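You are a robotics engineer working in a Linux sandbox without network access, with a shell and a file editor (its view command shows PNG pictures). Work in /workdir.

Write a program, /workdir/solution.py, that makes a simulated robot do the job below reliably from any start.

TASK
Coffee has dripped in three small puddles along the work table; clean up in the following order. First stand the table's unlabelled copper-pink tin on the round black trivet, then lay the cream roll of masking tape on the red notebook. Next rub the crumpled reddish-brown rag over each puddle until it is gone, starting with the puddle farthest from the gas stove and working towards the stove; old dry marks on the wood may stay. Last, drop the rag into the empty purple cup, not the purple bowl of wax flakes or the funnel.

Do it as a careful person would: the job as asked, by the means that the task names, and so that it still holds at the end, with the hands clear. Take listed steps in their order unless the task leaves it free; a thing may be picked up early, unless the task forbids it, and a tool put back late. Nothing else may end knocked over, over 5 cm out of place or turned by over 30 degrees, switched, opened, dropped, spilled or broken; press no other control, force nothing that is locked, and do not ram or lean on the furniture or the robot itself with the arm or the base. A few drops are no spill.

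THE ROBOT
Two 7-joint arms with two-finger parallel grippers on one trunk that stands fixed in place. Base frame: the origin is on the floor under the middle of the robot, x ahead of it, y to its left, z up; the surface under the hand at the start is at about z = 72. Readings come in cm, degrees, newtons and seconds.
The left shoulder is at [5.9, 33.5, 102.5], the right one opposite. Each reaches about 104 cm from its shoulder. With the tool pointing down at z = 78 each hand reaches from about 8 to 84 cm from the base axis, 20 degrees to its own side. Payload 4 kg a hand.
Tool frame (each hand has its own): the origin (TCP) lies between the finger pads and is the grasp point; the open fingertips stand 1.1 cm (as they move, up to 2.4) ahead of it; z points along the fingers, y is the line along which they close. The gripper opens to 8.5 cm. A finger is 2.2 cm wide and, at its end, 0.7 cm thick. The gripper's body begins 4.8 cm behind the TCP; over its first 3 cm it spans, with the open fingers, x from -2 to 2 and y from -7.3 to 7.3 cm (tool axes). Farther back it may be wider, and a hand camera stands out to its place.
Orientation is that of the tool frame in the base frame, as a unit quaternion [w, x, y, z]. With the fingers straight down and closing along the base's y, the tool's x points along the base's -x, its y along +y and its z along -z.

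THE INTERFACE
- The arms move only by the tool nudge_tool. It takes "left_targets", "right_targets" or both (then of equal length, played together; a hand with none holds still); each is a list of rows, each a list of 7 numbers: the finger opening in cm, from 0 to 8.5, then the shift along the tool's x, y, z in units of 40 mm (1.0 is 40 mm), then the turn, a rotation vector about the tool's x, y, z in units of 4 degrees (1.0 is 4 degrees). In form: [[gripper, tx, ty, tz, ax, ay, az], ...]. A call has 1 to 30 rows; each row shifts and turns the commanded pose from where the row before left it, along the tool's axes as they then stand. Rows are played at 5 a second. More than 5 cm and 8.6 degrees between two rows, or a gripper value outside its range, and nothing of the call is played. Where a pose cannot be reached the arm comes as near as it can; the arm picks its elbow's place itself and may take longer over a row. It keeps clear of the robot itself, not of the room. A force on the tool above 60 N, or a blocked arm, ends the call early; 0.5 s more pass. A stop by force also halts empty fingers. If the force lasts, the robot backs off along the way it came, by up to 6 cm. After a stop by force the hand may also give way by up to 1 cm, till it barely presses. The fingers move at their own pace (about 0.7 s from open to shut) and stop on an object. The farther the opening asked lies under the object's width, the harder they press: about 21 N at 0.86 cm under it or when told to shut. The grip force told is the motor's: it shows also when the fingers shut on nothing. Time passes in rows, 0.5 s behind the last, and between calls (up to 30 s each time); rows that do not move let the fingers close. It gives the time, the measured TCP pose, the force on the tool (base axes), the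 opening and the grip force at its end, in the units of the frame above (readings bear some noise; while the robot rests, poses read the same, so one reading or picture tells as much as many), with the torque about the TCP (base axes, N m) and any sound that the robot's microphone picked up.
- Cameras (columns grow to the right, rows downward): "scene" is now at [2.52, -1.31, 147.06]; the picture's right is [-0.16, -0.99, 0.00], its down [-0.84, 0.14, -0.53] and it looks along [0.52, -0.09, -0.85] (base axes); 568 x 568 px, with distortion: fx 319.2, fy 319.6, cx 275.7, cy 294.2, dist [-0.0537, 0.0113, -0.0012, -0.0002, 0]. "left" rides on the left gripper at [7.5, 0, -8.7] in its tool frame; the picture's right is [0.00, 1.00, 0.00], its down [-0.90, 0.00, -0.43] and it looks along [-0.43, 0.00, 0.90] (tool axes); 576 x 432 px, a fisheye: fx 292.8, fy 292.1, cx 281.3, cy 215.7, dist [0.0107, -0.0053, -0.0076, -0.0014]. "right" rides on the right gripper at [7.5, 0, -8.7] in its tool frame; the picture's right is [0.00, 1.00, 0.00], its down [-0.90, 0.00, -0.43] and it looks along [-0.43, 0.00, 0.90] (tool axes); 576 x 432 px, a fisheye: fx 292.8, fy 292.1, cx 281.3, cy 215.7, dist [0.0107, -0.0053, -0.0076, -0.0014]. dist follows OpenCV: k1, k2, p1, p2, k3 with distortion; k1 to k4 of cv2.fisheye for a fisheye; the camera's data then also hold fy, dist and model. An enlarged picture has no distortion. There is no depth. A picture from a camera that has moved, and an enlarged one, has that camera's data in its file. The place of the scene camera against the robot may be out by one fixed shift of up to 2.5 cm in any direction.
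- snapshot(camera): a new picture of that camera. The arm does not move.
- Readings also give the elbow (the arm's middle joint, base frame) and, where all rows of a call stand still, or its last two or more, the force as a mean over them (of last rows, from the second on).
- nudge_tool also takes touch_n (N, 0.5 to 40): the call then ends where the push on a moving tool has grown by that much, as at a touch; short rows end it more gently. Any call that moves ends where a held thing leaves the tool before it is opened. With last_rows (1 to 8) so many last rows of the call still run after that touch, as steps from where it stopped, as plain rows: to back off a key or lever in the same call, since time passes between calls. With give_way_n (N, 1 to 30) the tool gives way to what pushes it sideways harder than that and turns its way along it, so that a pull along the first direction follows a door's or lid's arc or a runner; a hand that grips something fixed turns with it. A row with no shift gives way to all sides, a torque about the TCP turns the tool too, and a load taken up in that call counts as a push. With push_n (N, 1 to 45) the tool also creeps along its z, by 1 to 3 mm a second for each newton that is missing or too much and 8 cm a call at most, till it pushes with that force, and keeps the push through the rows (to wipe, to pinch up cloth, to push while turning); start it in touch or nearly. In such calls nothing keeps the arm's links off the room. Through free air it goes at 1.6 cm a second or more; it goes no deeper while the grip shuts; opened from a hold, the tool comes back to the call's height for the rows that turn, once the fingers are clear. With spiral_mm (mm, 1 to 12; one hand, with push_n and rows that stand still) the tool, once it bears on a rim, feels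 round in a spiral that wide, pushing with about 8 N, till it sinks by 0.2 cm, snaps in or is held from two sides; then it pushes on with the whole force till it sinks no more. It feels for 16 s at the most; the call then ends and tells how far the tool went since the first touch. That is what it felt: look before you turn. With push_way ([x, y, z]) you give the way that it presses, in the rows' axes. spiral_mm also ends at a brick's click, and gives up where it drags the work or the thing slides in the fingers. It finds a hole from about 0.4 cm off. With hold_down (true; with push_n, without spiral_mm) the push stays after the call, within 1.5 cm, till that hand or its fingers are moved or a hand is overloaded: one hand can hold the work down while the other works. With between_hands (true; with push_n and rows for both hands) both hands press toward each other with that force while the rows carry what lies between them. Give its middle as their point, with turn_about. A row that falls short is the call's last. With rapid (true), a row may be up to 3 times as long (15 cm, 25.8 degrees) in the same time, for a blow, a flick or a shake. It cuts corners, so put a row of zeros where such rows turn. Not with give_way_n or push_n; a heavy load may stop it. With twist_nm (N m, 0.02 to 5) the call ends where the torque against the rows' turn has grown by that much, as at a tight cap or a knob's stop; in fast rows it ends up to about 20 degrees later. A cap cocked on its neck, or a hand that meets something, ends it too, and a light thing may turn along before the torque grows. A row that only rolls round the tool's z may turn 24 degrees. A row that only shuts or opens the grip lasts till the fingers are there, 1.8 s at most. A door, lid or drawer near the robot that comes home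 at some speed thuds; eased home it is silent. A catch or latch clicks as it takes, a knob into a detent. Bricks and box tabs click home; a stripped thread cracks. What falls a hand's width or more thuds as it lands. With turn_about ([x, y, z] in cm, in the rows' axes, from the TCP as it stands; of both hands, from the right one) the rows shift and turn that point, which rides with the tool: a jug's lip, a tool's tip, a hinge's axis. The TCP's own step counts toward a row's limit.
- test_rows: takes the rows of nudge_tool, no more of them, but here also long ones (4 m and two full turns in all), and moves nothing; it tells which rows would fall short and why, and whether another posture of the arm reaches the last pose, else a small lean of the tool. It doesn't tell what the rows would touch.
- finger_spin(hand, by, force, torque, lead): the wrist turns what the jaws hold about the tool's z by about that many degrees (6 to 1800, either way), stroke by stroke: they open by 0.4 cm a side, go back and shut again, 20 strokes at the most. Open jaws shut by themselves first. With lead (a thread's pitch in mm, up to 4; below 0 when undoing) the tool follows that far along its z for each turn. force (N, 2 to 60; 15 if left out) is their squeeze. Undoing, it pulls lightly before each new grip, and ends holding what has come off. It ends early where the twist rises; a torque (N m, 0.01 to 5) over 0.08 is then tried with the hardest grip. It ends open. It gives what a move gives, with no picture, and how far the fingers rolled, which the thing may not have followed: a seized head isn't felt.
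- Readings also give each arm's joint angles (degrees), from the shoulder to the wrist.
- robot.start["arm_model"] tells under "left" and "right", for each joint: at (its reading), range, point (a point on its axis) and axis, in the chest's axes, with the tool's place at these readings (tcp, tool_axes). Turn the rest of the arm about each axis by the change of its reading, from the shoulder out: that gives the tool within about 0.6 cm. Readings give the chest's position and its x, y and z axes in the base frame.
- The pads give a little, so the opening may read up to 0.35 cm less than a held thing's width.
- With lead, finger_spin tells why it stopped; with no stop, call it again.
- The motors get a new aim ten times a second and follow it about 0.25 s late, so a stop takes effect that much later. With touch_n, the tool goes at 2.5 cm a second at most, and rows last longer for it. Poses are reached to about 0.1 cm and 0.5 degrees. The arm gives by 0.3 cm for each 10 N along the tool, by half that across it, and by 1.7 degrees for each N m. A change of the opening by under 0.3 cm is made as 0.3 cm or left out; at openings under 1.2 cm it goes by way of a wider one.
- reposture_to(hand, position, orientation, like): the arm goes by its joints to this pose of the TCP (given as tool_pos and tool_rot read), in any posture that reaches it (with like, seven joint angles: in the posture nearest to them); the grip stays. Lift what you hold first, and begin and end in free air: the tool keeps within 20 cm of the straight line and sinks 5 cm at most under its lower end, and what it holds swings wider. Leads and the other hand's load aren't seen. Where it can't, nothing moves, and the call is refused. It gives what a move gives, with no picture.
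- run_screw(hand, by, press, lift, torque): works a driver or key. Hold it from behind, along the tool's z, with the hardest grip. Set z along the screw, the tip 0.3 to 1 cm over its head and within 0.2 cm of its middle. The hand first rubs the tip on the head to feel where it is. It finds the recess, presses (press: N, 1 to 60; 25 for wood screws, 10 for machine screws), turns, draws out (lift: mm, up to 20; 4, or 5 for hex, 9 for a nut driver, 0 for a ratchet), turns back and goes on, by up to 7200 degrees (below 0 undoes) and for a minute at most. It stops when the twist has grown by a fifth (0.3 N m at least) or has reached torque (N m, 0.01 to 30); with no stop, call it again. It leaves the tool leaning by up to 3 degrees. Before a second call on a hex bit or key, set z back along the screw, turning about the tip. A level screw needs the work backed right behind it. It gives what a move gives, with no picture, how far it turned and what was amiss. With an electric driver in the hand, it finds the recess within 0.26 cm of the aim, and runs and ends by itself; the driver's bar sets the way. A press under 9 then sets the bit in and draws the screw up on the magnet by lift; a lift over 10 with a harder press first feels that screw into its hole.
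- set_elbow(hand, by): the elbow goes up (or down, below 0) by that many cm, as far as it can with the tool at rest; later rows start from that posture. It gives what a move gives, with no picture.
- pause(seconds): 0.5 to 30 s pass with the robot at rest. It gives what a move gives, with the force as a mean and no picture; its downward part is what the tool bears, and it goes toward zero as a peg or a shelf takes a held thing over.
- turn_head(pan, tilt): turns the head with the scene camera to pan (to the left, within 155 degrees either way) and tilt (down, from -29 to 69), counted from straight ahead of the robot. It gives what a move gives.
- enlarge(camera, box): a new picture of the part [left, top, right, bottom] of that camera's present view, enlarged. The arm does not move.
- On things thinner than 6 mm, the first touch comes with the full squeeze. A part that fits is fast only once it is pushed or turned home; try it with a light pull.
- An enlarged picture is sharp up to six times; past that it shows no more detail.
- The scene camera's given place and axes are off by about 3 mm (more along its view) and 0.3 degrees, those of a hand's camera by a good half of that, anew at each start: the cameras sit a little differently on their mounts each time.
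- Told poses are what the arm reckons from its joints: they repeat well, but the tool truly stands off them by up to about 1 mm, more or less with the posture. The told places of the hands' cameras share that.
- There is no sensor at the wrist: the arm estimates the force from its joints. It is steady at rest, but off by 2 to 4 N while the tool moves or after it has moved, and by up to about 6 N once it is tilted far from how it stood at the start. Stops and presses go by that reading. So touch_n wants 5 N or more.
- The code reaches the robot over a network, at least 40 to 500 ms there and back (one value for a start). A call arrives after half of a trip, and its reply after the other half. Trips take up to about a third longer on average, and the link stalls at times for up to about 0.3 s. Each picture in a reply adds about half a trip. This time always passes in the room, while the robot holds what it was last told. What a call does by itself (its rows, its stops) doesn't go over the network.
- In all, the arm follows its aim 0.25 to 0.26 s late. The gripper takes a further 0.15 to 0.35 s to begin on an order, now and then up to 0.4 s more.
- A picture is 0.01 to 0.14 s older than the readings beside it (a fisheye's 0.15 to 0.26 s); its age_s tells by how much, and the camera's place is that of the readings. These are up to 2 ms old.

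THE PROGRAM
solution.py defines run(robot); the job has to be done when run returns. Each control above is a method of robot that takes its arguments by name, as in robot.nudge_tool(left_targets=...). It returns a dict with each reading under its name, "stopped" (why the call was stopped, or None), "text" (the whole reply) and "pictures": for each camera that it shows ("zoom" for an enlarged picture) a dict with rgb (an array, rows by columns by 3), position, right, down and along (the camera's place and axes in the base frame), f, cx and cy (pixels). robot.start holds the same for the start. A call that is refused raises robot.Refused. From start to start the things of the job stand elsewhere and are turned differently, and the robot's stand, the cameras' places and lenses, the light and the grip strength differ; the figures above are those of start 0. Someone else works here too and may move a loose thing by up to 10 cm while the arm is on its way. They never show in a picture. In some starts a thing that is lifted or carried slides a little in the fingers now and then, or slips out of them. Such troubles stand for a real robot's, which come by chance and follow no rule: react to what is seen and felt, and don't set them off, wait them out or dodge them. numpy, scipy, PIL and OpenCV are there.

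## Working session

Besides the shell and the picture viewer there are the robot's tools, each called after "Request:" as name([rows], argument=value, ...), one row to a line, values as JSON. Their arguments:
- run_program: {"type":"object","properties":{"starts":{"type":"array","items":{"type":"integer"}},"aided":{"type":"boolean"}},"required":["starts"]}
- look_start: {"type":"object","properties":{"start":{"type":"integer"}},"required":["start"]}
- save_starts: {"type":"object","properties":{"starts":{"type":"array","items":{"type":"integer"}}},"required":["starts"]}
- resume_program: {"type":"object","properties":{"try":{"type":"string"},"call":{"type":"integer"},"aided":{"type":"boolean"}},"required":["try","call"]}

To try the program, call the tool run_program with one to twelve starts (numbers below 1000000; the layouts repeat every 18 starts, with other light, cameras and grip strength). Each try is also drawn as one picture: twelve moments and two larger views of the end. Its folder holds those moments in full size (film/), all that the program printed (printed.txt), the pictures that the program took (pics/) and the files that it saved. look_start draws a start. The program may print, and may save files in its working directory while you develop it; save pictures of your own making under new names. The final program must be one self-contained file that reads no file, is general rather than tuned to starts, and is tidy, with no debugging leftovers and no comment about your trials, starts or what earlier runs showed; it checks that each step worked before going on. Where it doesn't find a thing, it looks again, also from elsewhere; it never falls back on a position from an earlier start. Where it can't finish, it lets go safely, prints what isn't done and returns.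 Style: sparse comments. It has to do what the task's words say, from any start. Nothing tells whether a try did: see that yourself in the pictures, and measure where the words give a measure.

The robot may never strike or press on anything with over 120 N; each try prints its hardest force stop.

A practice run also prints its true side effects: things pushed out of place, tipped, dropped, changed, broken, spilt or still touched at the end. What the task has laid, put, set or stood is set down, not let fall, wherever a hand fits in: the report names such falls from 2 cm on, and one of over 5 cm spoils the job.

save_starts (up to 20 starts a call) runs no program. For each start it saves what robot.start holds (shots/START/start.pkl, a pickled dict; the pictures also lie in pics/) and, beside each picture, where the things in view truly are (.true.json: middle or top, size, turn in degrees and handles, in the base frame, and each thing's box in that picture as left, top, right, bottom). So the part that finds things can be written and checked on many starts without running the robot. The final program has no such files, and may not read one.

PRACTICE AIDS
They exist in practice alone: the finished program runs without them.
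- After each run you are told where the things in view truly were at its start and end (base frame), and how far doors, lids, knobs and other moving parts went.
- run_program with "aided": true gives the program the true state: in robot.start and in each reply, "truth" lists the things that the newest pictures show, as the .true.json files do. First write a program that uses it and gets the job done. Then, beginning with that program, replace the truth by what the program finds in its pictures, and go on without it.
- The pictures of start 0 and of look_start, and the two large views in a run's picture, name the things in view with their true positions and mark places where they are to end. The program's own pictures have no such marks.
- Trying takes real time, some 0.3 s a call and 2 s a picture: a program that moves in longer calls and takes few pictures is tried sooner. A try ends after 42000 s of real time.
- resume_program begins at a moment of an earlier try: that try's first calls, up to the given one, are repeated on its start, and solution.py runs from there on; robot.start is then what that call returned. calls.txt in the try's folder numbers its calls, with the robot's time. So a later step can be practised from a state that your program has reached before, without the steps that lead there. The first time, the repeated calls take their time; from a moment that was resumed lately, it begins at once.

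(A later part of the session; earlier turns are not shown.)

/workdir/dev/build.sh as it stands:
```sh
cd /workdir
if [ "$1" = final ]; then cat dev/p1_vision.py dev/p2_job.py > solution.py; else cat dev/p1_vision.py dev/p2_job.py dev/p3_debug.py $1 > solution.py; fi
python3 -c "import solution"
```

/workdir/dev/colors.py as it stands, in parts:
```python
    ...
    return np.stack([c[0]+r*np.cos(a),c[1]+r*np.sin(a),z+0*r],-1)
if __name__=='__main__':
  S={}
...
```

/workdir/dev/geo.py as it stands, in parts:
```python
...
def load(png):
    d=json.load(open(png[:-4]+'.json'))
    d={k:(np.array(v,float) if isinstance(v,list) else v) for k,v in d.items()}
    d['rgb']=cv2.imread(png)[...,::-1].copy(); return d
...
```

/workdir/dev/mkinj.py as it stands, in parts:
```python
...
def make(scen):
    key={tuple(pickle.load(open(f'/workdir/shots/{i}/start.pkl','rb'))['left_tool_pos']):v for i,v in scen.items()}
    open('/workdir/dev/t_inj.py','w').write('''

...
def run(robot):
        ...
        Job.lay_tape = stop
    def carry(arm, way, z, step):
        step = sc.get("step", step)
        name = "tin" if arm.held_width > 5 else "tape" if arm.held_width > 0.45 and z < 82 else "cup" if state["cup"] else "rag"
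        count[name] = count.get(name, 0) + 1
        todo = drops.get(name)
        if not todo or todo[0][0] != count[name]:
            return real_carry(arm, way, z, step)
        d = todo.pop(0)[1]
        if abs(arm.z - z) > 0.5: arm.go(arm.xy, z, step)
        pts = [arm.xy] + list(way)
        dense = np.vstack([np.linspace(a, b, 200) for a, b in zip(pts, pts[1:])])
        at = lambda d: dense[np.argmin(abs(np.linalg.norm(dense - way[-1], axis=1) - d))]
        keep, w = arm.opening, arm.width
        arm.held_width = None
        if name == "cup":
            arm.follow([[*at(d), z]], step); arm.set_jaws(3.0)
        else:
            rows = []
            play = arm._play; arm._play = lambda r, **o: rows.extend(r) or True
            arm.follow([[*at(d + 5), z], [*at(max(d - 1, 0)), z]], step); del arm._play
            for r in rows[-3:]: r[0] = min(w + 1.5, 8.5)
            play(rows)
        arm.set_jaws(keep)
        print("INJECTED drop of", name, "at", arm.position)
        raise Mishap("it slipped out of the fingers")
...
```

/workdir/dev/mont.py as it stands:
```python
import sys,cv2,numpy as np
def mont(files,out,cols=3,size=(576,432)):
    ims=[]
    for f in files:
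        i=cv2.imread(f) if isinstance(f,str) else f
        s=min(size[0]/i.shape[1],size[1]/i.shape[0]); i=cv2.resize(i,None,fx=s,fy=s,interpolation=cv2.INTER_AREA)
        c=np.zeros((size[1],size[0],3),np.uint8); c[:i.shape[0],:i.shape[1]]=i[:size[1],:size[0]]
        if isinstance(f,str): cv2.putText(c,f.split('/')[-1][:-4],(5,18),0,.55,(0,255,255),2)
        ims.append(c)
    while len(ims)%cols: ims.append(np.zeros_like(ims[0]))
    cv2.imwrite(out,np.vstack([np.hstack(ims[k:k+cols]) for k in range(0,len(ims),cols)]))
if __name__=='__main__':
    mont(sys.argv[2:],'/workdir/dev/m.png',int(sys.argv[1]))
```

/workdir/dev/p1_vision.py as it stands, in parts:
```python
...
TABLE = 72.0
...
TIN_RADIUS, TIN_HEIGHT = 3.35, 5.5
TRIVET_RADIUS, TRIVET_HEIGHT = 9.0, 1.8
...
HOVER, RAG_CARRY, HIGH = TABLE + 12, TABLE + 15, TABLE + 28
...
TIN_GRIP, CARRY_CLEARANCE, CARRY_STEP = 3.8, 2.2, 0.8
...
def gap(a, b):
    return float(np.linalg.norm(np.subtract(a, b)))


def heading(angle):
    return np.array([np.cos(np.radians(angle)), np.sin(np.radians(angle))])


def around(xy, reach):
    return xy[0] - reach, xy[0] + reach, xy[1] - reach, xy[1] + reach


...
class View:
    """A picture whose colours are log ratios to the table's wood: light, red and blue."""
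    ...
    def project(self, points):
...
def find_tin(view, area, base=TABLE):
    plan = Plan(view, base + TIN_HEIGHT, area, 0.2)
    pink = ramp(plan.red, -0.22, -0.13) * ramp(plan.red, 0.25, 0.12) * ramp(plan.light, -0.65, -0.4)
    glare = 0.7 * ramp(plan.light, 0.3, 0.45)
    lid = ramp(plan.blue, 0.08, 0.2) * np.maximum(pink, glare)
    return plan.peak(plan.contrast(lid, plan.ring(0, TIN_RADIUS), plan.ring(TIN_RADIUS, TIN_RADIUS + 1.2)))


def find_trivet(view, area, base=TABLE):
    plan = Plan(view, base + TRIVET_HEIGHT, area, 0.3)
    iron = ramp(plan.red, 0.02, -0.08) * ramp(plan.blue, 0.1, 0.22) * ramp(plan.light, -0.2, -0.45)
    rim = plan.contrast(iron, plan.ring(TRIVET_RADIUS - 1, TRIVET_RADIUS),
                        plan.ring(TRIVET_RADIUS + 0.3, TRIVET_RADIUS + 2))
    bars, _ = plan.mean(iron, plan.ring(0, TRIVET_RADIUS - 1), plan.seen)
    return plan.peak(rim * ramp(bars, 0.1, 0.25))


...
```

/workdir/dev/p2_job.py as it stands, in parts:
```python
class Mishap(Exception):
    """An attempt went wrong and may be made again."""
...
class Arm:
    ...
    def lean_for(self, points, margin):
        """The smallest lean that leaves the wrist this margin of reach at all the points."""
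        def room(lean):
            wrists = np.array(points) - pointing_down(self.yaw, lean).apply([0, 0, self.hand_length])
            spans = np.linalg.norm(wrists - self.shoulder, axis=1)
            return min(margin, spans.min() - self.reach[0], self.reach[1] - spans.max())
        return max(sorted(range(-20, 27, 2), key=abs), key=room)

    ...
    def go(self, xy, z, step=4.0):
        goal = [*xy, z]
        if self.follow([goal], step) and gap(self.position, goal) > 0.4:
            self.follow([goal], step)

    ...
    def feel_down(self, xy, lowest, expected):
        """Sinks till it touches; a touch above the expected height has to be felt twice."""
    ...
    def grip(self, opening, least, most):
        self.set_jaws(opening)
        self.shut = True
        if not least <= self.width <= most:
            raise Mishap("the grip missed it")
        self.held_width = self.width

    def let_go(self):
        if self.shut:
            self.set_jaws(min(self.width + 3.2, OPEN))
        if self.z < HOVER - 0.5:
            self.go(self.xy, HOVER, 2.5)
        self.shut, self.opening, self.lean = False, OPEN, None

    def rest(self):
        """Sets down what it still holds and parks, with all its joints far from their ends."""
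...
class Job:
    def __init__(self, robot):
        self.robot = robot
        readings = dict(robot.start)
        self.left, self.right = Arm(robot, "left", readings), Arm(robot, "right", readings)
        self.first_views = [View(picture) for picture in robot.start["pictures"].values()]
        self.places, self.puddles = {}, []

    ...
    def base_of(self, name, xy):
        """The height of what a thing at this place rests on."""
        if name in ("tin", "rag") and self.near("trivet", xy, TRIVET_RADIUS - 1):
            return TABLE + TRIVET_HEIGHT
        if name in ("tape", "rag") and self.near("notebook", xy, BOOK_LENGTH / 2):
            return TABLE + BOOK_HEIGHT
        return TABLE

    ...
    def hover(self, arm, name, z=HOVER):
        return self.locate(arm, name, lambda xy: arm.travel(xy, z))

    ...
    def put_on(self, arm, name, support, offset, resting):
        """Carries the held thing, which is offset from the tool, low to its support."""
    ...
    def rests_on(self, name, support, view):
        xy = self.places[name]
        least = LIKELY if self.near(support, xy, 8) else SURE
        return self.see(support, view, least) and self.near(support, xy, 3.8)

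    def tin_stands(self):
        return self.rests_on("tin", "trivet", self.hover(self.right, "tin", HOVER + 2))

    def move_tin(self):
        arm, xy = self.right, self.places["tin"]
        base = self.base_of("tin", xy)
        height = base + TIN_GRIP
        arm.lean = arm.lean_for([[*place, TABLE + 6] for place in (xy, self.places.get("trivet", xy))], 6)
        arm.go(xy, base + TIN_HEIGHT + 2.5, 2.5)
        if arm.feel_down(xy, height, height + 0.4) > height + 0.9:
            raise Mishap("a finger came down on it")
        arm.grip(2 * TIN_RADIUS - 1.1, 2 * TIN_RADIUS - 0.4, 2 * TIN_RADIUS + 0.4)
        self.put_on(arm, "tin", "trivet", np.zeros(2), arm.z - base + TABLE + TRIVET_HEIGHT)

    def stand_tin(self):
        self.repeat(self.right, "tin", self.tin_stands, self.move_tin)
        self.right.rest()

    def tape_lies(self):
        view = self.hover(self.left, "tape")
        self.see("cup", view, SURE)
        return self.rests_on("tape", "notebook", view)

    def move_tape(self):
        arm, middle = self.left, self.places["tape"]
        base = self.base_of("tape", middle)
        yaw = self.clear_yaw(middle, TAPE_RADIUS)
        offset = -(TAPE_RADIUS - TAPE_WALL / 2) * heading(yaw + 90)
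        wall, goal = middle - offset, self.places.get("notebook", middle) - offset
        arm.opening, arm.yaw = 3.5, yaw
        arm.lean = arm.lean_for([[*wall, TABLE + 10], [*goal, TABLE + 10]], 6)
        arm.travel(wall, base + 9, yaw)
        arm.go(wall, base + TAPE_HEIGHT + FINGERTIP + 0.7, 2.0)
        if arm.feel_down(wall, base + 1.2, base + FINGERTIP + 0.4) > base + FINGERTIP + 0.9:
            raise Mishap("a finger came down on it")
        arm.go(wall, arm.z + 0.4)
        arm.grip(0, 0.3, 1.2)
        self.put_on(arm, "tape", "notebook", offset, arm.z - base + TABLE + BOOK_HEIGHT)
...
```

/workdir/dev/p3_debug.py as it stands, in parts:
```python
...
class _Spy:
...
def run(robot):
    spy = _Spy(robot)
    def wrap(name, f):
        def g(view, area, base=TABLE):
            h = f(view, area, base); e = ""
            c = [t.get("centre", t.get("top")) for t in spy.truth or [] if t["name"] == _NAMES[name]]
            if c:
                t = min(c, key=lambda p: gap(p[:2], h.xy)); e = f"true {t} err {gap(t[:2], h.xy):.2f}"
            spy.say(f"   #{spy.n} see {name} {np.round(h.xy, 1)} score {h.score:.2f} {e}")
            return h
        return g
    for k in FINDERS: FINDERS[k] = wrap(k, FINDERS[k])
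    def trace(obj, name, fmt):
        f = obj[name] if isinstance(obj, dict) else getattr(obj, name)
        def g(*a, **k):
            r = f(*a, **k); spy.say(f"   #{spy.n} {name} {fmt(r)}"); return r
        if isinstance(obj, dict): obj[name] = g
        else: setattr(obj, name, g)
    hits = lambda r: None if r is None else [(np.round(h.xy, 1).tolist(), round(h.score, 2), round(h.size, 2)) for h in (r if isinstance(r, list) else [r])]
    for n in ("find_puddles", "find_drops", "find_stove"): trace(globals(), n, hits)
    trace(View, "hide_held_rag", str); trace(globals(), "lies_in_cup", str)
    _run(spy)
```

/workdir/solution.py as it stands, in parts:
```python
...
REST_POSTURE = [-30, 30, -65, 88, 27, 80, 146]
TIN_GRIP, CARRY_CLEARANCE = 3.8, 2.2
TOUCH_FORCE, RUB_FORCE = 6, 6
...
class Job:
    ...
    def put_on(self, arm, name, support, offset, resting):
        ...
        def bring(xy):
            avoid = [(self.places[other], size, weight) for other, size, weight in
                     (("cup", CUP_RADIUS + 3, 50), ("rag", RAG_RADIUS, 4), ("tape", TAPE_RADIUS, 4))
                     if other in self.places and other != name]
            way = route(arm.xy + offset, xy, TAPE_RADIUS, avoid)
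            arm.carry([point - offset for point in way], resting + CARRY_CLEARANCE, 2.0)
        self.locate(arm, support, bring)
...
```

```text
Stopped, as practice ends here. Not done: tape on the notebook, puddles wiped, rag in the cup, last check

start 24: the program ran to its end; ended at 68 s after 39 calls; force stops 0; side effects: none; picture: runs/017_start24/film.png
truly, at the start (base frame, cm): empty tin middle [38.0, -13.0, 74.7], turned -90.0 degrees; trivet top [39.7, -39.6, 73.8], turned -156.0 degrees; masking tape roll middle [38.0, 10.0, 72.9], turned -90.0 degrees; notebook middle [68.8, -9.0, 72.3], turned -75.0 degrees; rag middle [55.0, 5.1, 72.8], its own corners [[50.5, 8.7, 72.5], [51.6, 1.7, 72.0], [59.0, 1.6, 72.5], [59.0, 8.4, 72.6]], 62% lying open; plastic cup middle [54.5, 29.2, 74.8], turned -39.0 degrees; tin lid middle [38.0, -13.0, 76.9], turned -90.0 degrees; crumpled tissue middle [65.5, 27.4, 72.9], its own corners [[62.8, 31.0, 72.6], [63.4, 24.7, 72.0], [68.2, 24.4, 72.0], [67.6, 29.9, 72.1]], 61% lying open; trivet middle [39.7, -39.6, 72.9], turned -156.0 degrees; spoon middle [64.0, -23.5, 72.9], turned 6.0 degrees; notebook cover middle [68.8, -9.0, 72.6], turned to -0.0 degrees (shut 0.0, open 178.0); scale power button middle [75.7, 11.7, 74.4], slid to -0.0 (shut 0.0, open 0.1)
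truly, at the end (base frame, cm): empty tin middle [39.8, -39.6, 76.5], turned -114.0 degrees; trivet top [39.7, -39.6, 73.8], turned -156.0 degrees; masking tape roll middle [38.0, 10.0, 72.9], turned -90.0 degrees; notebook middle [68.8, -9.0, 72.3], turned -75.0 degrees; rag middle [55.0, 5.1, 72.8], its own corners [[50.5, 8.7, 72.5], [51.6, 1.7, 72.0], [59.0, 1.6, 72.5], [59.0, 8.4, 72.6]], 62% lying open; plastic cup middle [54.5, 29.2, 74.8], turned -39.0 degrees; tin lid middle [39.8, -39.6, 78.7], turned -114.0 degrees; trivet middle [39.7, -39.6, 72.9], turned -156.0 degrees; fresh tissue middle [62.9, -35.0, 72.1], its own corners [[58.1, -29.5, 72.1], [57.0, -39.4, 72.0], [67.3, -40.5, 72.0], [68.2, -30.5, 72.0]], 100% lying open; crumpled tissue middle [65.5, 27.4, 72.9], its own corners [[62.8, 31.0, 72.6], [63.4, 24.7, 72.0], [68.2, 24.4, 72.0], [67.6, 29.9, 72.1]], 61% lying open; strip of masking tape middle [41.9, 11.3, 72.9], turned 108.0 degrees; spoon middle [64.0, -23.5, 72.9], turned 6.0 degrees; lighter middle [74.4, 31.8, 72.6], turned -60.0 degrees; tape label middle [53.0, -70.2, 72.2], turned -99.0 degrees; tin lid middle [75.4, 39.6, 72.6], turned -90.0 degrees; tin lid middle [79.5, -35.0, 76.9], turned -50.0 degrees
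truly, parts that move: notebook cover turns from 0 (shut) to 178 (open) degrees: -0 at the start, -0 to -0 on the way, -0 at the end; scale power button slides from 0 (shut) to 1 (open) mm: -0 at the start, -0 to -0 on the way, -0 at the end
INJECTED drop of tin at [ 38.23 -17.59  79.64]
Going for the tin again, as it slipped out of the fingers.
Done: tin on the trivet
Stopped, as practice ends here. Not done: tape on the notebook, puddles wiped, rag in the cup, last check

start 25: the program ran to its end; ended at 69 s after 37 calls; force stops 0; side effects: none; picture: runs/017_start25/film.png
truly, at the start (base frame, cm): empty tin middle [38.0, -8.0, 74.7], turned -90.0 degrees; trivet top [39.8, -33.2, 73.8], turned -154.0 degrees; masking tape roll middle [38.0, 15.0, 72.9], turned -90.0 degrees; notebook middle [68.8, -4.0, 72.3], turned -76.0 degrees; rag middle [55.0, 10.1, 72.8], its own corners [[50.5, 13.7, 72.5], [51.6, 6.7, 72.0], [59.0, 6.6, 72.5], [59.1, 13.4, 72.6]], 62% lying open; plastic cup middle [54.2, 32.0, 74.8], turned -136.0 degrees; tin lid middle [38.0, -8.0, 76.9], turned -90.0 degrees; crumpled tissue middle [65.5, 32.4, 72.9], its own corners [[62.8, 36.0, 72.6], [63.4, 29.7, 72.0], [68.2, 29.4, 72.0], [67.6, 34.9, 72.1]], 61% lying open; trivet middle [39.8, -33.2, 72.9], turned -154.0 degrees; lighter middle [74.4, 36.8, 72.6], turned -60.0 degrees; spoon middle [64.0, -18.5, 72.9], turned 6.0 degrees; fresh tissue middle [62.9, -30.0, 72.1], its own corners [[58.1, -24.5, 72.1], [57.0, -34.4, 72.0], [67.3, -35.5, 72.0], [68.2, -25.6, 72.0]], 100% lying open
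truly, at the end (base frame, cm): empty tin middle [39.9, -33.3, 76.5], turned -90.0 degrees; trivet top [39.8, -33.2, 73.8], turned -154.0 degrees; masking tape roll middle [38.0, 15.0, 72.9], turned -90.0 degrees; notebook middle [68.8, -4.0, 72.3], turned -76.0 degrees; rag middle [55.0, 10.1, 72.8], its own corners [[50.5, 13.7, 72.5], [51.6, 6.7, 72.0], [59.0, 6.6, 72.5], [59.1, 13.4, 72.6]], 62% lying open; plastic cup middle [54.2, 32.0, 74.8], turned -136.0 degrees; tin lid middle [39.9, -33.3, 78.7], turned -90.0 degrees; trivet middle [39.8, -33.2, 72.9], turned -154.0 degrees; strip of masking tape middle [41.9, 16.3, 72.9], turned 108.0 degrees; crumpled tissue middle [65.5, 32.4, 72.9], its own corners [[62.8, 36.0, 72.6], [63.4, 29.7, 72.0], [68.2, 29.4, 72.0], [67.6, 34.9, 72.1]], 61% lying open; fresh tissue middle [62.9, -30.0, 72.1], its own corners [[58.1, -24.5, 72.1], [57.0, -34.4, 72.0], [67.3, -35.5, 72.0], [68.2, -25.6, 72.0]], 100% lying open; tape label middle [53.0, -65.2, 72.2], turned -99.0 degrees; tape label middle [56.2, -65.2, 72.3], turned -86.0 degrees; tape label middle [59.4, -65.2, 72.2], turned -79.0 degrees; lighter middle [74.4, 36.8, 72.6], turned -60.0 degrees; tongs middle [71.5, -57.5, 73.5], turned 4.0 degrees
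truly, parts that move: notebook cover turns from 0 (shut) to 178 (open) degrees: -0 at the start, -0 to -0 on the way, -0 at the end
INJECTED drop of tin at [ 38.6  -14.75  79.65]
Going for the tin again, as it slipped out of the fingers.
Done: tin on the trivet
Stopped, as practice ends here. Not done: tape on the notebook, puddles wiped, rag in the cup, last check
```

```bash
cd /workdir && sed -i 's/resting + CARRY_CLEARANCE, 2.0)/resting + CARRY_CLEARANCE, CARRY_STEP)/' dev/p2_job.py && sed -i 's/^TIN_GRIP, CARRY_CLEARANCE = 3.8, 2.2/TIN_GRIP, CARRY_CLEARANCE, CARRY_STEP = 3.8, 2.2, 0.8/' dev/p1_vision.py && grep -n CARRY_STEP dev/p1_vision.py dev/p2_job.py; for s in 1 4 7; do ls runs/017_start$s/pics/*right.png | sed -n '3p'; grep -n "see tin\|w=5\.\|w=6\." runs/017_start$s/detail.txt | sed -n 4,14p | cut -c1-150; done; python3 dev/mont.py 2 $(for s in 1 4 7; do ls runs/017_start$s/pics/*right.png | sed -n '2p;4p'; done)
```

```text
dev/p1_vision.py:26:TIN_GRIP, CARRY_CLEARANCE, CARRY_STEP = 3.8, 2.2, 0.8
dev/p2_job.py:271:            arm.carry([point - offset for point in way], resting + CARRY_CLEARANCE, CARRY_STEP)
runs/017_start1/pics/024_right.png
23:   #5 see tin [33.  -2.9] score 0.96 true [33.0, -3.0, 74.7] err 0.10
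27:#8 t=19.2 r [33.07, -2.93, 75.95] F[0.4, 2.2, 0.0] w=6.67 g=21.2 q=[10, 57, -57, 110, 58, 51, 81]   
28:#9 t=20.2 r [33.05, -2.95, 79.98] F[-2.3, 2.3, -1.6] w=6.67 g=21.2 q=[8, 53, -61, 109, 53, 55, 84]   
30:#11 t=22.9 r [32.93, -5.81, 79.94] F[0.4, 1.7, -0.7] w=5.6 g=0.1 q=[4, 52, -61, 113, 54, 53, 85]   
38:   #19 see tin [32.1 -5.7] score 0.77 true [32.4, -5.7, 75.3] err 0.27
42:#22 t=40.3 r [32.07, -5.82, 75.88] F[-1.9, 0.7, -0.2] w=5.6 g=0.1 q=[5, 57, -58, 114, 58, 50, 82]   
50:   #30 see tin [32.  -5.6] score 0.77 true [32.4, -5.7, 75.3] err 0.44
54:#33 t=57.6 r [32.01, -5.63, 75.74] F[0.6, 1.5, -1.4] w=5.6 g=0.4 q=[6, 57, -58, 114, 59, 49, 81]   
62:   #41 see tin [31.9 -5.5] score 0.76 true [32.4, -5.5, 75.3] err 0.53
66:#44 t=75.0 r [31.95, -5.37, 75.81] F[0.3, -0.8, -1.2] w=5.6 g=0.1 q=[8, 55, -56, 115, 60, 48, 79]   
74:   #52 see tin [32.  -5.3] score 0.78 true [32.4, -5.3, 75.3] err 0.45
runs/017_start4/pics/025_right.png
23:   #5 see tin [ 37.9 -13.1] score 0.97 true [38.0, -13.0, 74.7] err 0.15
27:#8 t=19.6 r [38.02, -13.22, 75.85] F[0.6, -0.1, 3.0] w=6.68 g=28.5 q=[-6, 55, -58, 118, 67, 50, 85]   
28:#9 t=20.9 r [38.04, -13.22, 79.88] F[-0.6, 0.4, -1.5] w=6.68 g=28.3 q=[-8, 51, -63, 117, 61, 53, 90]   
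30:#11 t=24.2 r [38.42, -18.38, 79.8] F[-0.4, 1.1, -0.3] w=5.56 g=0.0 q=[-17, 51, -65, 121, 62, 52, 94]   
38:   #19 see tin [ 55. -17.] score 0.74 true [56.4, -16.4, 75.3] err 1.50
40:   #21 see tin [ 56.2 -16.8] score 0.72 true [56.4, -16.4, 75.3] err 0.47
44:#24 t=45.4 r [56.29, -16.82, 75.8] F[0.8, 0.3, -0.2] w=5.63 g=0.1 q=[-13, 67, -61, 87, 63, 64, 117]   
52:   #32 see tin [ 56.4 -17. ] score 0.73 true [56.7, -16.7, 75.3] err 0.45
56:#35 t=66.2 r [56.47, -16.95, 75.75] F[0.2, 0.4, 1.7] w=5.63 g=0.0 q=[-13, 69, -64, 87, 66, 68, 116]   
64:   #43 see tin [ 56.4 -17.2] score 0.73 true [56.7, -16.8, 75.3] err 0.48
68:#46 t=86.6 r [56.35, -17.15, 75.85] F[0.1, 1.0, 0.6] w=5.63 g=0.1 q=[-14, 68, -64, 87, 65, 67, 116]   
runs/017_start7/pics/024_right.png
23:   #5 see tin [38.1 -8.1] score 0.96 true [38.0, -8.0, 74.7] err 0.15
27:#8 t=19.4 r [38.05, -8.13, 75.81] F[0.4, -1.5, 2.7] w=6.7 g=32.7 q=[1, 57, -58, 113, 65, 51, 83]   
28:#9 t=20.4 r [38.09, -8.14, 79.8] F[0.1, -1.3, -0.5] w=6.7 g=33.2 q=[-1, 54, -63, 111, 60, 56, 87]   
30:#11 t=23.2 r [38.55, -14.9, 79.82] F[0.4, -0.1, 0.0] w=5.7 g=0.0 q=[-11, 51, -64, 118, 61, 53, 91]   
38:   #19 see tin [ 39.4 -15.3] score 0.75 true [39.5, -15.1, 75.3] err 0.21
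42:#22 t=40.1 r [39.38, -15.2, 75.84] F[-0.1, -0.7, -0.1] w=5.62 g=0.0 q=[-10, 56, -59, 118, 68, 50, 88]   
50:   #30 see tin [ 39.2 -15.5] score 0.74 true [39.3, -15.2, 75.3] err 0.32
54:#33 t=56.0 r [39.19, -15.41, 75.83] F[-0.6, -1.2, 1.1] w=5.62 g=0.1 q=[-10, 56, -60, 118, 68, 51, 88]   
62:   #41 see tin [ 39.2 -15.6] score 0.75 true [39.3, -15.4, 75.3] err 0.23
66:#44 t=72.0 r [39.15, -15.58, 75.91] F[-0.4, -0.4, 1.3] w=5.62 g=0.0 q=[-10, 56, -60, 118, 68, 51, 88]   
74:   #52 see tin [ 39.2 -15.8] score 0.75 true [39.3, -15.5, 75.3] err 0.27
```

View /workdir/dev/m.png

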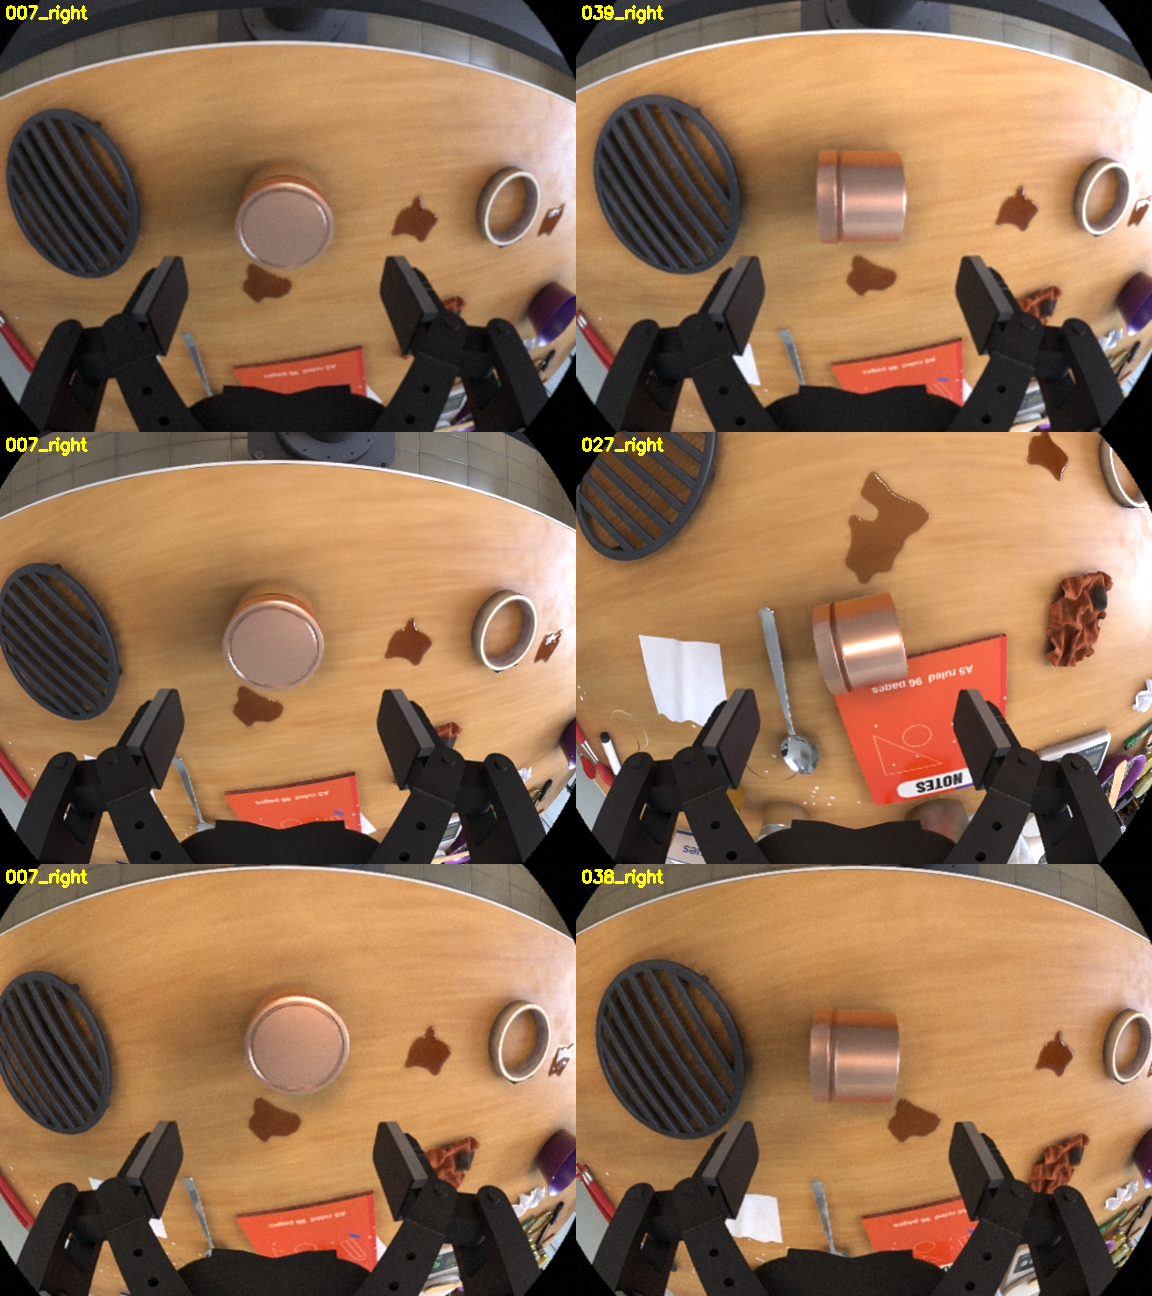

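```bash
cd /workdir && ls runs/017_start1/pics | head -20; cat runs/017_start1/pics/024_right.json | head -c 900; echo; sed -n 1,40p dev/pud.py; python3 - <<'E'
import pickle
s=pickle.load(open('/workdir/shots/0/start.pkl','rb'))
print(s['arm_model']['right']['range']); print(s['arm_model']['left']['range'])
E
grep -n "" runs/017_start7/calls.txt | sed -n 1,26p | cut -c1-140
```

```text
000_left.json
000_left.png
000_right.json
000_right.png
000_scene.json
000_scene.png
007_right.json
007_right.png
024_right.json
024_right.png
039_right.json
039_right.png
053_right.json
053_right.png
066_right.json
066_right.png
080_right.json
080_right.png
094_right.json
094_right.png
{"position": [25.37, -5.97, 94.72], "right": [-0.0075, 1.0, 0.0027], "down": [0.9032, 0.0056, 0.4291], "along": [0.4291, 0.0057, -0.9032], "f": 292.8, "cx": 281.3, "cy": 215.7, "fy": 292.1, "dist": [0.0107, -0.0053, -0.0076, -0.0014], "model": "fisheye", "age_s": 0.229}
# before / after plan views of the three puddle places: python3 dev/pud.py runs/...
import sys,glob,re,numpy as np,cv2
sys.path.insert(0,'/workdir/dev'); from geo import *
exec(open('/workdir/dev/p1_vision.py').read())
rows=[]
for d in sys.argv[1:]:
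    fs=sorted(glob.glob(d+'/pics/*_left.png')); pics=[load(f) for f in fs]
    for k,p in enumerate(pics):
        if k and p['position'][2]>103:
            hs=find_puddles(View(p),WORK_AREA)
            if len(hs)>=3: break
    hs=sorted(hs,key=lambda h:h.xy[1])[:3]; row=[]
    for h in hs:
        a=(h.xy[0]-6,h.xy[0]+6,h.xy[1]-6,h.xy[1]+6)
        row.append(ortho(p,72,*a,0.1)[0][:120,:120])
        best=None
        for q in pics[k+1:]:
            if abs(q['position'][1]-h.xy[1])<8.5 and abs(q['position'][0]-h.xy[0])<8.5 and q['position'][2]<100:
                v=View(q); v.hide_held_rag()
                if find_drops(v,h.xy,h.size+2) is not None: best=q
        row.append(ortho(best,72,*a,0.1)[0][:120,:120] if best is not None else np.zeros((120,120,3),np.uint8))
    r=np.hstack(row)[...,::-1].copy(); cv2.putText(r,d.split('start')[-1],(2,14),0,.5,(255,255,255),2); rows.append(r)
if len(rows)%2: rows.append(np.zeros_like(rows[0]))
n=len(rows)//2
cv2.imwrite('/workdir/dev/m.png',np.hstack([np.vstack(rows[:n]),np.zeros((120*n,12,3),np.uint8),np.vstack(rows[n:])]))
[[-175.0, 175.0], [-126.0, 126.0], [-175.0, 175.0], [2.0, 145.0], [-175.0, 175.0], [-117.0, 117.0], [-175.0, 175.0]]
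[[-175.0, 175.0], [-126.0, 126.0], [-175.0, 175.0], [2.0, 145.0], [-175.0, 175.0], [-117.0, 117.0], [-175.0, 175.0]]
1:1 5.7 s reposture_to
2:2 8.5 s reposture_to
3:3 11.7 s nudge_tool
4:4 13.4 s nudge_tool
5:5 13.5 s snapshot
6:6 15.0 s nudge_tool
7:7 17.8 s nudge_tool
8:8 19.4 s nudge_tool
9:9 20.4 s nudge_tool
10:10 21.8 s nudge_tool
11:11 23.2 s nudge_tool
12:12 24.6 s nudge_tool
13:13 25.6 s nudge_tool
14:14 26.6 s nudge_tool
15:15 28.8 s nudge_tool
16:16 29.8 s reposture_to
17:17 32.6 s nudge_tool
18:18 33.6 s nudge_tool
19:19 33.7 s snapshot
20:20 35.0 s nudge_tool
21:21 38.5 s nudge_tool
22:22 40.1 s nudge_tool
23:23 41.7 s nudge_tool
24:24 43.1 s nudge_tool
25:25 44.1 s nudge_tool
26:26 46.2 s nudge_tool
```

```bash
cd /workdir && cat > dev/lid.py <<'E'
import sys,glob,re,numpy as np,cv2
sys.path.insert(0,'/workdir/dev'); from geo import *
exec(open('/workdir/dev/p1_vision.py').read())
def groove(view, xy, base=TABLE):
    along, across = np.mgrid[0:2.5:0.05, -1.5:1.55:0.1]
    res=[]
    for turn in range(-180,180,3):
        spots = xy + along[..., None]*heading(turn) + across[..., None]*heading(turn+90)
        z = base + TIN_RADIUS + np.sqrt(TIN_RADIUS**2 - across**2) - 0.1
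        u,v,_ = view.project(np.dstack([spots, z]))
        light = cv2.remap(view.layers[...,0], u, v, cv2.INTER_LINEAR)
        dip = np.minimum(light[:-16], light[16:]) - light[8:-8]
        d = np.percentile(dip, 30, axis=1)
        res.append((d.max(), turn, 0.4+0.05*d.argmax()))
    return max(res), res
if __name__=='__main__':
    out=[]
    for d in sys.argv[1:]:
        for f in sorted(glob.glob(d+'/pics/*_right.png'))[1:]:
            p=load(f)
            if p['position'][2]>98: continue
            if p['position'][2]<92.5: continue
            v=View(p); c=np.array(p['position'][:2])+[7.5,0]
            base=TABLE
            t=find_trivet(v,around(c,12))
            if t.score>0.45 and gap(t.xy,c)<6: base=TABLE+TRIVET_HEIGHT
            h=find_tin(v,around(c,8),base)
            if h.score<0.45: continue
            g,_=groove(v,h.xy,base)
            out.append((round(float(g[0]),2),g[1],round(g[2],2),round(h.score,2),base,f[5:].replace('/pics','')))
    out.sort()
    print(len(out))
    lying=[o for o in out if o[0]>0.06]
    print('below 0.06:',len(out)-len(lying), 'max', max(o[0] for o in out if o[0]<=0.06))
    for o in lying: print(o)
E
python3 dev/lid.py runs/009* runs/01*
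```

```text
136
below 0.06: 102 max 0.06
(0.07, 3, np.float64(2.05), 0.96, 72.0, '017_start21/007_right.png')
(0.07, 45, np.float64(2.05), 0.92, 72.0, '016_start14/023_right.png')
(0.08, 9, np.float64(2.05), 0.96, 72.0, '014_start0/007_right.png')
(0.1, 21, np.float64(2.0), 0.5, 72.0, '016_start11/007_right.png')
(0.17, -90, np.float64(1.35), 0.76, 72.0, '017_start1/053_right.png')
(0.2, -105, np.float64(1.45), 0.75, 72.0, '017_start7/024_right.png')
(0.21, -93, np.float64(1.35), 0.78, 72.0, '017_start1/066_right.png')
(0.23, -90, np.float64(1.25), 0.74, 72.0, '017_start7/106_right.png')
(0.24, -96, np.float64(1.3), 0.74, 72.0, '017_start7/038_right.png')
(0.24, -93, np.float64(1.3), 0.77, 72.0, '017_start1/094_right.png')
(0.24, -93, np.float64(1.35), 0.78, 72.0, '017_start1/107_right.png')
(0.24, -93, np.float64(1.35), 0.78, 72.0, '017_start1/146_right.png')
(0.25, -93, np.float64(1.3), 0.72, 72.0, '017_start4/124_right.png')
(0.25, -93, np.float64(1.35), 0.71, 72.0, '017_start4/149_right.png')
(0.25, -93, np.float64(1.35), 0.73, 72.0, '017_start4/070_right.png')
(0.25, -93, np.float64(1.35), 0.77, 72.0, '017_start1/120_right.png')
(0.25, -90, np.float64(1.35), 0.77, 72.0, '017_start1/080_right.png')
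(0.26, -93, np.float64(1.3), 0.71, 72.0, '017_start4/137_right.png')
(0.26, -93, np.float64(1.3), 0.73, 72.0, '017_start4/111_right.png')
(0.26, -93, np.float64(1.3), 0.74, 72.0, '017_start7/132_right.png')
(0.27, -93, np.float64(1.35), 0.77, 72.0, '017_start1/024_right.png')
(0.28, -93, np.float64(1.3), 0.75, 72.0, '017_start7/080_right.png')
(0.28, -93, np.float64(1.3), 0.77, 72.0, '017_start1/039_right.png')
(0.29, -96, np.float64(1.3), 0.72, 72.0, '017_start4/098_right.png')
(0.29, -93, np.float64(1.3), 0.74, 72.0, '017_start7/119_right.png')
(0.29, -93, np.float64(1.3), 0.75, 72.0, '017_start7/052_right.png')
(0.3, -93, np.float64(1.25), 0.72, 72.0, '017_start4/084_right.png')
(0.3, -90, np.float64(1.35), 0.74, 72.0, '017_start7/145_right.png')
(0.31, -93, np.float64(1.25), 0.77, 72.0, '017_start1/133_right.png')
(0.31, -93, np.float64(1.3), 0.73, 72.0, '017_start4/056_right.png')
(0.31, -90, np.float64(1.3), 0.74, 72.0, '017_start7/066_right.png')
(0.31, -90, np.float64(1.35), 0.72, 72.0, '017_start7/093_right.png')
(0.32, -93, np.float64(1.25), 0.73, 72.0, '017_start4/041_right.png')
(0.41, -84, np.float64(1.2), 0.72, 72.0, '017_start4/027_right.png')
```

```bash
cd /workdir && cp dev/p1_vision.py dev/p1_vision_v2.py && cp dev/p2_job.py dev/p2_job_v2.py && python3 - <<'E'
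s=open('dev/p1_vision.py').read()
s=s.replace('''def find_trivet(view''','''def lid_direction(view, xy, base):
    """Where the lid of a tin on its side points, told by the groove beside it; None if it stands."""
    along, across = np.mgrid[0.4:2.25:0.05, -1.5:1.55:0.1]
    heights = base + TIN_RADIUS + np.sqrt(TIN_RADIUS ** 2 - across ** 2)

    def groove(turn):
        spots = xy + along[..., None] * heading(turn) + across[..., None] * heading(turn + 90)
        u, v, _ = view.project(np.dstack([spots, heights]))
        light = cv2.remap(view.layers[..., 0], u, v, cv2.INTER_LINEAR)
        return np.percentile(np.minimum(light[:-16], light[16:]) - light[8:-8], 30, axis=1).max()
    turn = max(range(-180, 180, 3), key=groove)
    return turn if groove(turn) > 0.11 else None


def find_trivet(view''')
s=s.replace("TIN_GRIP, CARRY_CLEARANCE, CARRY_STEP = 3.8, 2.2, 0.8","TIN_GRIP, TIN_SWING = 3.8, 40\nCARRY_CLEARANCE, CARRY_STEP = 2.2, 0.8")
open('dev/p1_vision.py','w').write(s)
s=open('dev/p2_job.py').read()
old=s[s.index("    def tin_stands(self):"):s.index("    def stand_tin(self):")]
new='''    def tin_stands(self):
        view = self.hover(self.right, "tin", HOVER + 2)
        placed, xy = self.rests_on("tin", "trivet", view), self.places["tin"]
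        self.lid = lid_direction(view, xy, self.base_of("tin", xy))
        return placed and self.lid is None

    def grip_tin(self, xy, above, height):
        arm = self.right
        arm.go(xy, above, 2.5)
        if arm.feel_down(xy, height, height + 0.4) > height + 0.9 or gap(arm.xy, xy) > 0.8:
            raise Mishap("the fingers did not get round it")
        arm.grip(2 * TIN_RADIUS - 1.1, 2 * TIN_RADIUS - 0.5, 2 * TIN_RADIUS + 0.4)

    def set_tin_upright(self, xy, base):
        """Takes the lying tin at a slant from its lid's side and swings the hand over."""
        arm = self.right
        arm.yaw = (self.lid + 30) % 180 - 30
        arm.lean = -TIN_SWING * round(heading(arm.yaw) @ heading(self.lid))
        arm.go(xy, arm.z)
        self.grip_tin(xy, base + 2 * TIN_RADIUS + 3, base + TIN_RADIUS + 0.4)
        arm.go(xy, arm.z + CARRY_CLEARANCE, CARRY_STEP)
        arm.lean = -arm.lean
        arm.go(xy, arm.z)
        arm.feel_down(xy, base + TIN_HEIGHT / 2 - 0.5, base + TIN_RADIUS + 0.5)
        arm.let_go()
        arm.rest()

    def move_tin(self):
        arm, xy = self.right, self.places["tin"]
        base = self.base_of("tin", xy)
        if self.lid is not None:
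            return self.set_tin_upright(xy, base)
        arm.lean = arm.lean_for([[*place, TABLE + 6] for place in (xy, self.places.get("trivet", xy))], 6)
        self.grip_tin(xy, base + TIN_HEIGHT + 2.5, base + TIN_GRIP)
        self.put_on(arm, "tin", "trivet", np.zeros(2), arm.z - base + TABLE + TRIVET_HEIGHT)

'''
s=s.replace(old,new).replace("self.places, self.puddles = {}, []","self.places, self.puddles, self.lid = {}, [], None")
open('dev/p2_job.py','w').write(s)

s=open('dev/mkinj.py').read()
s=s.replace('''    def carry(arm, way, z, step):
''','''    if "lay" in sc:
        real_stand = Job.stand_tin
        def stand(job):
            Job.stand_tin = real_stand
            yaw, sign, to = sc["lay"]
            arm = job.right; job.hover(arm, "tin", HOVER + 2); xy = job.places["tin"]
            arm.yaw, arm.lean = 90, 40 * sign
            arm.go(xy, arm.z); job.grip_tin(xy, TABLE + 9, TABLE + 3.0)
            arm.go(xy, TABLE + 8); xy = xy + np.array(to, float)
            arm.lean = -arm.lean; arm.go(xy, arm.z)
            arm.yaw, arm.lean = yaw, arm.lean
            arm.go(xy, arm.z)
            arm.feel_down(xy, TABLE + 2.5, TABLE + 6); arm.let_go(); job.places["tin"] = xy; arm.rest()
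            print("LAID the tin on its side at", xy)
            real_stand(job)
        Job.stand_tin = stand
    def carry(arm, way, z, step):
''')
open('dev/mkinj.py','w').write(s)
s=open('dev/p3_debug.py').read()
s=s.replace('''trace(globals(), "lies_in_cup", str)''','''trace(globals(), "lies_in_cup", str); trace(globals(), "lid_direction", str)''')
open('dev/p3_debug.py','w').write(s)
import sys; sys.path.insert(0,'dev')
import mkinj
sc={1:dict(only_tin=1,step=2.0,drop=dict(tin=[(1,19)])),4:dict(only_tin=1,step=2.0,drop=dict(tin=[(1,19)])),7:dict(only_tin=1,step=2.0,drop=dict(tin=[(1,19)])),
 0:dict(only_tin=1,lay=(90,1,(0,-10))),6:dict(only_tin=1,lay=(135,-1,(2,-5))),3:dict(only_tin=1,lay=(45,1,(5,-3)))}
mkinj.make(sc)
E
bash dev/build.sh dev/t_inj.py
cat > dev/lid2.py <<'E'
import sys,glob,numpy as np,cv2
sys.path.insert(0,'/workdir/dev'); from geo import *
src=open('/workdir/dev/p1_vision.py').read().replace("return turn if groove(turn) > 0.11 else None","return round(float(groove(turn)),2), turn")
exec(src)
out=[]
for d in sys.argv[1:]:
    for f in sorted(glob.glob(d+'/pics/*_right.png'))[1:]:
        p=load(f)
        if not 92.5<p['position'][2]<98: continue
        v=View(p); c=np.array(p['position'][:2])+[7.5,0]; base=TABLE
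        t=find_trivet(v,around(c,12))
        if t.score>0.45 and gap(t.xy,c)<6: base=TABLE+TRIVET_HEIGHT
        h=find_tin(v,around(c,8),base)
        if h.score>0.45: out.append((*lid_direction(v,h.xy,base),round(h.score,2),f[5:].replace('/pics','')))
out.sort(); k=sum(o[0]<=0.11 for o in out); print(len(out),'standing',k)
for o in out[max(0,k-4):k+4]: print(o)
E
python3 dev/lid2.py runs/009* runs/01*
```

```text
136 standing 106
(0.01, 3, 0.96, '014_start19/007_right.png')
(0.01, 6, 0.96, '014_start25/141_right.png')
(0.01, 9, 0.95, '011_start34/006_right.png')
(0.01, 12, 0.95, '014_start25/007_right.png')
(0.17, -90, 0.76, '017_start1/053_right.png')
(0.2, -105, 0.75, '017_start7/024_right.png')
(0.21, -93, 0.78, '017_start1/066_right.png')
(0.22, -90, 0.74, '017_start7/106_right.png')
```

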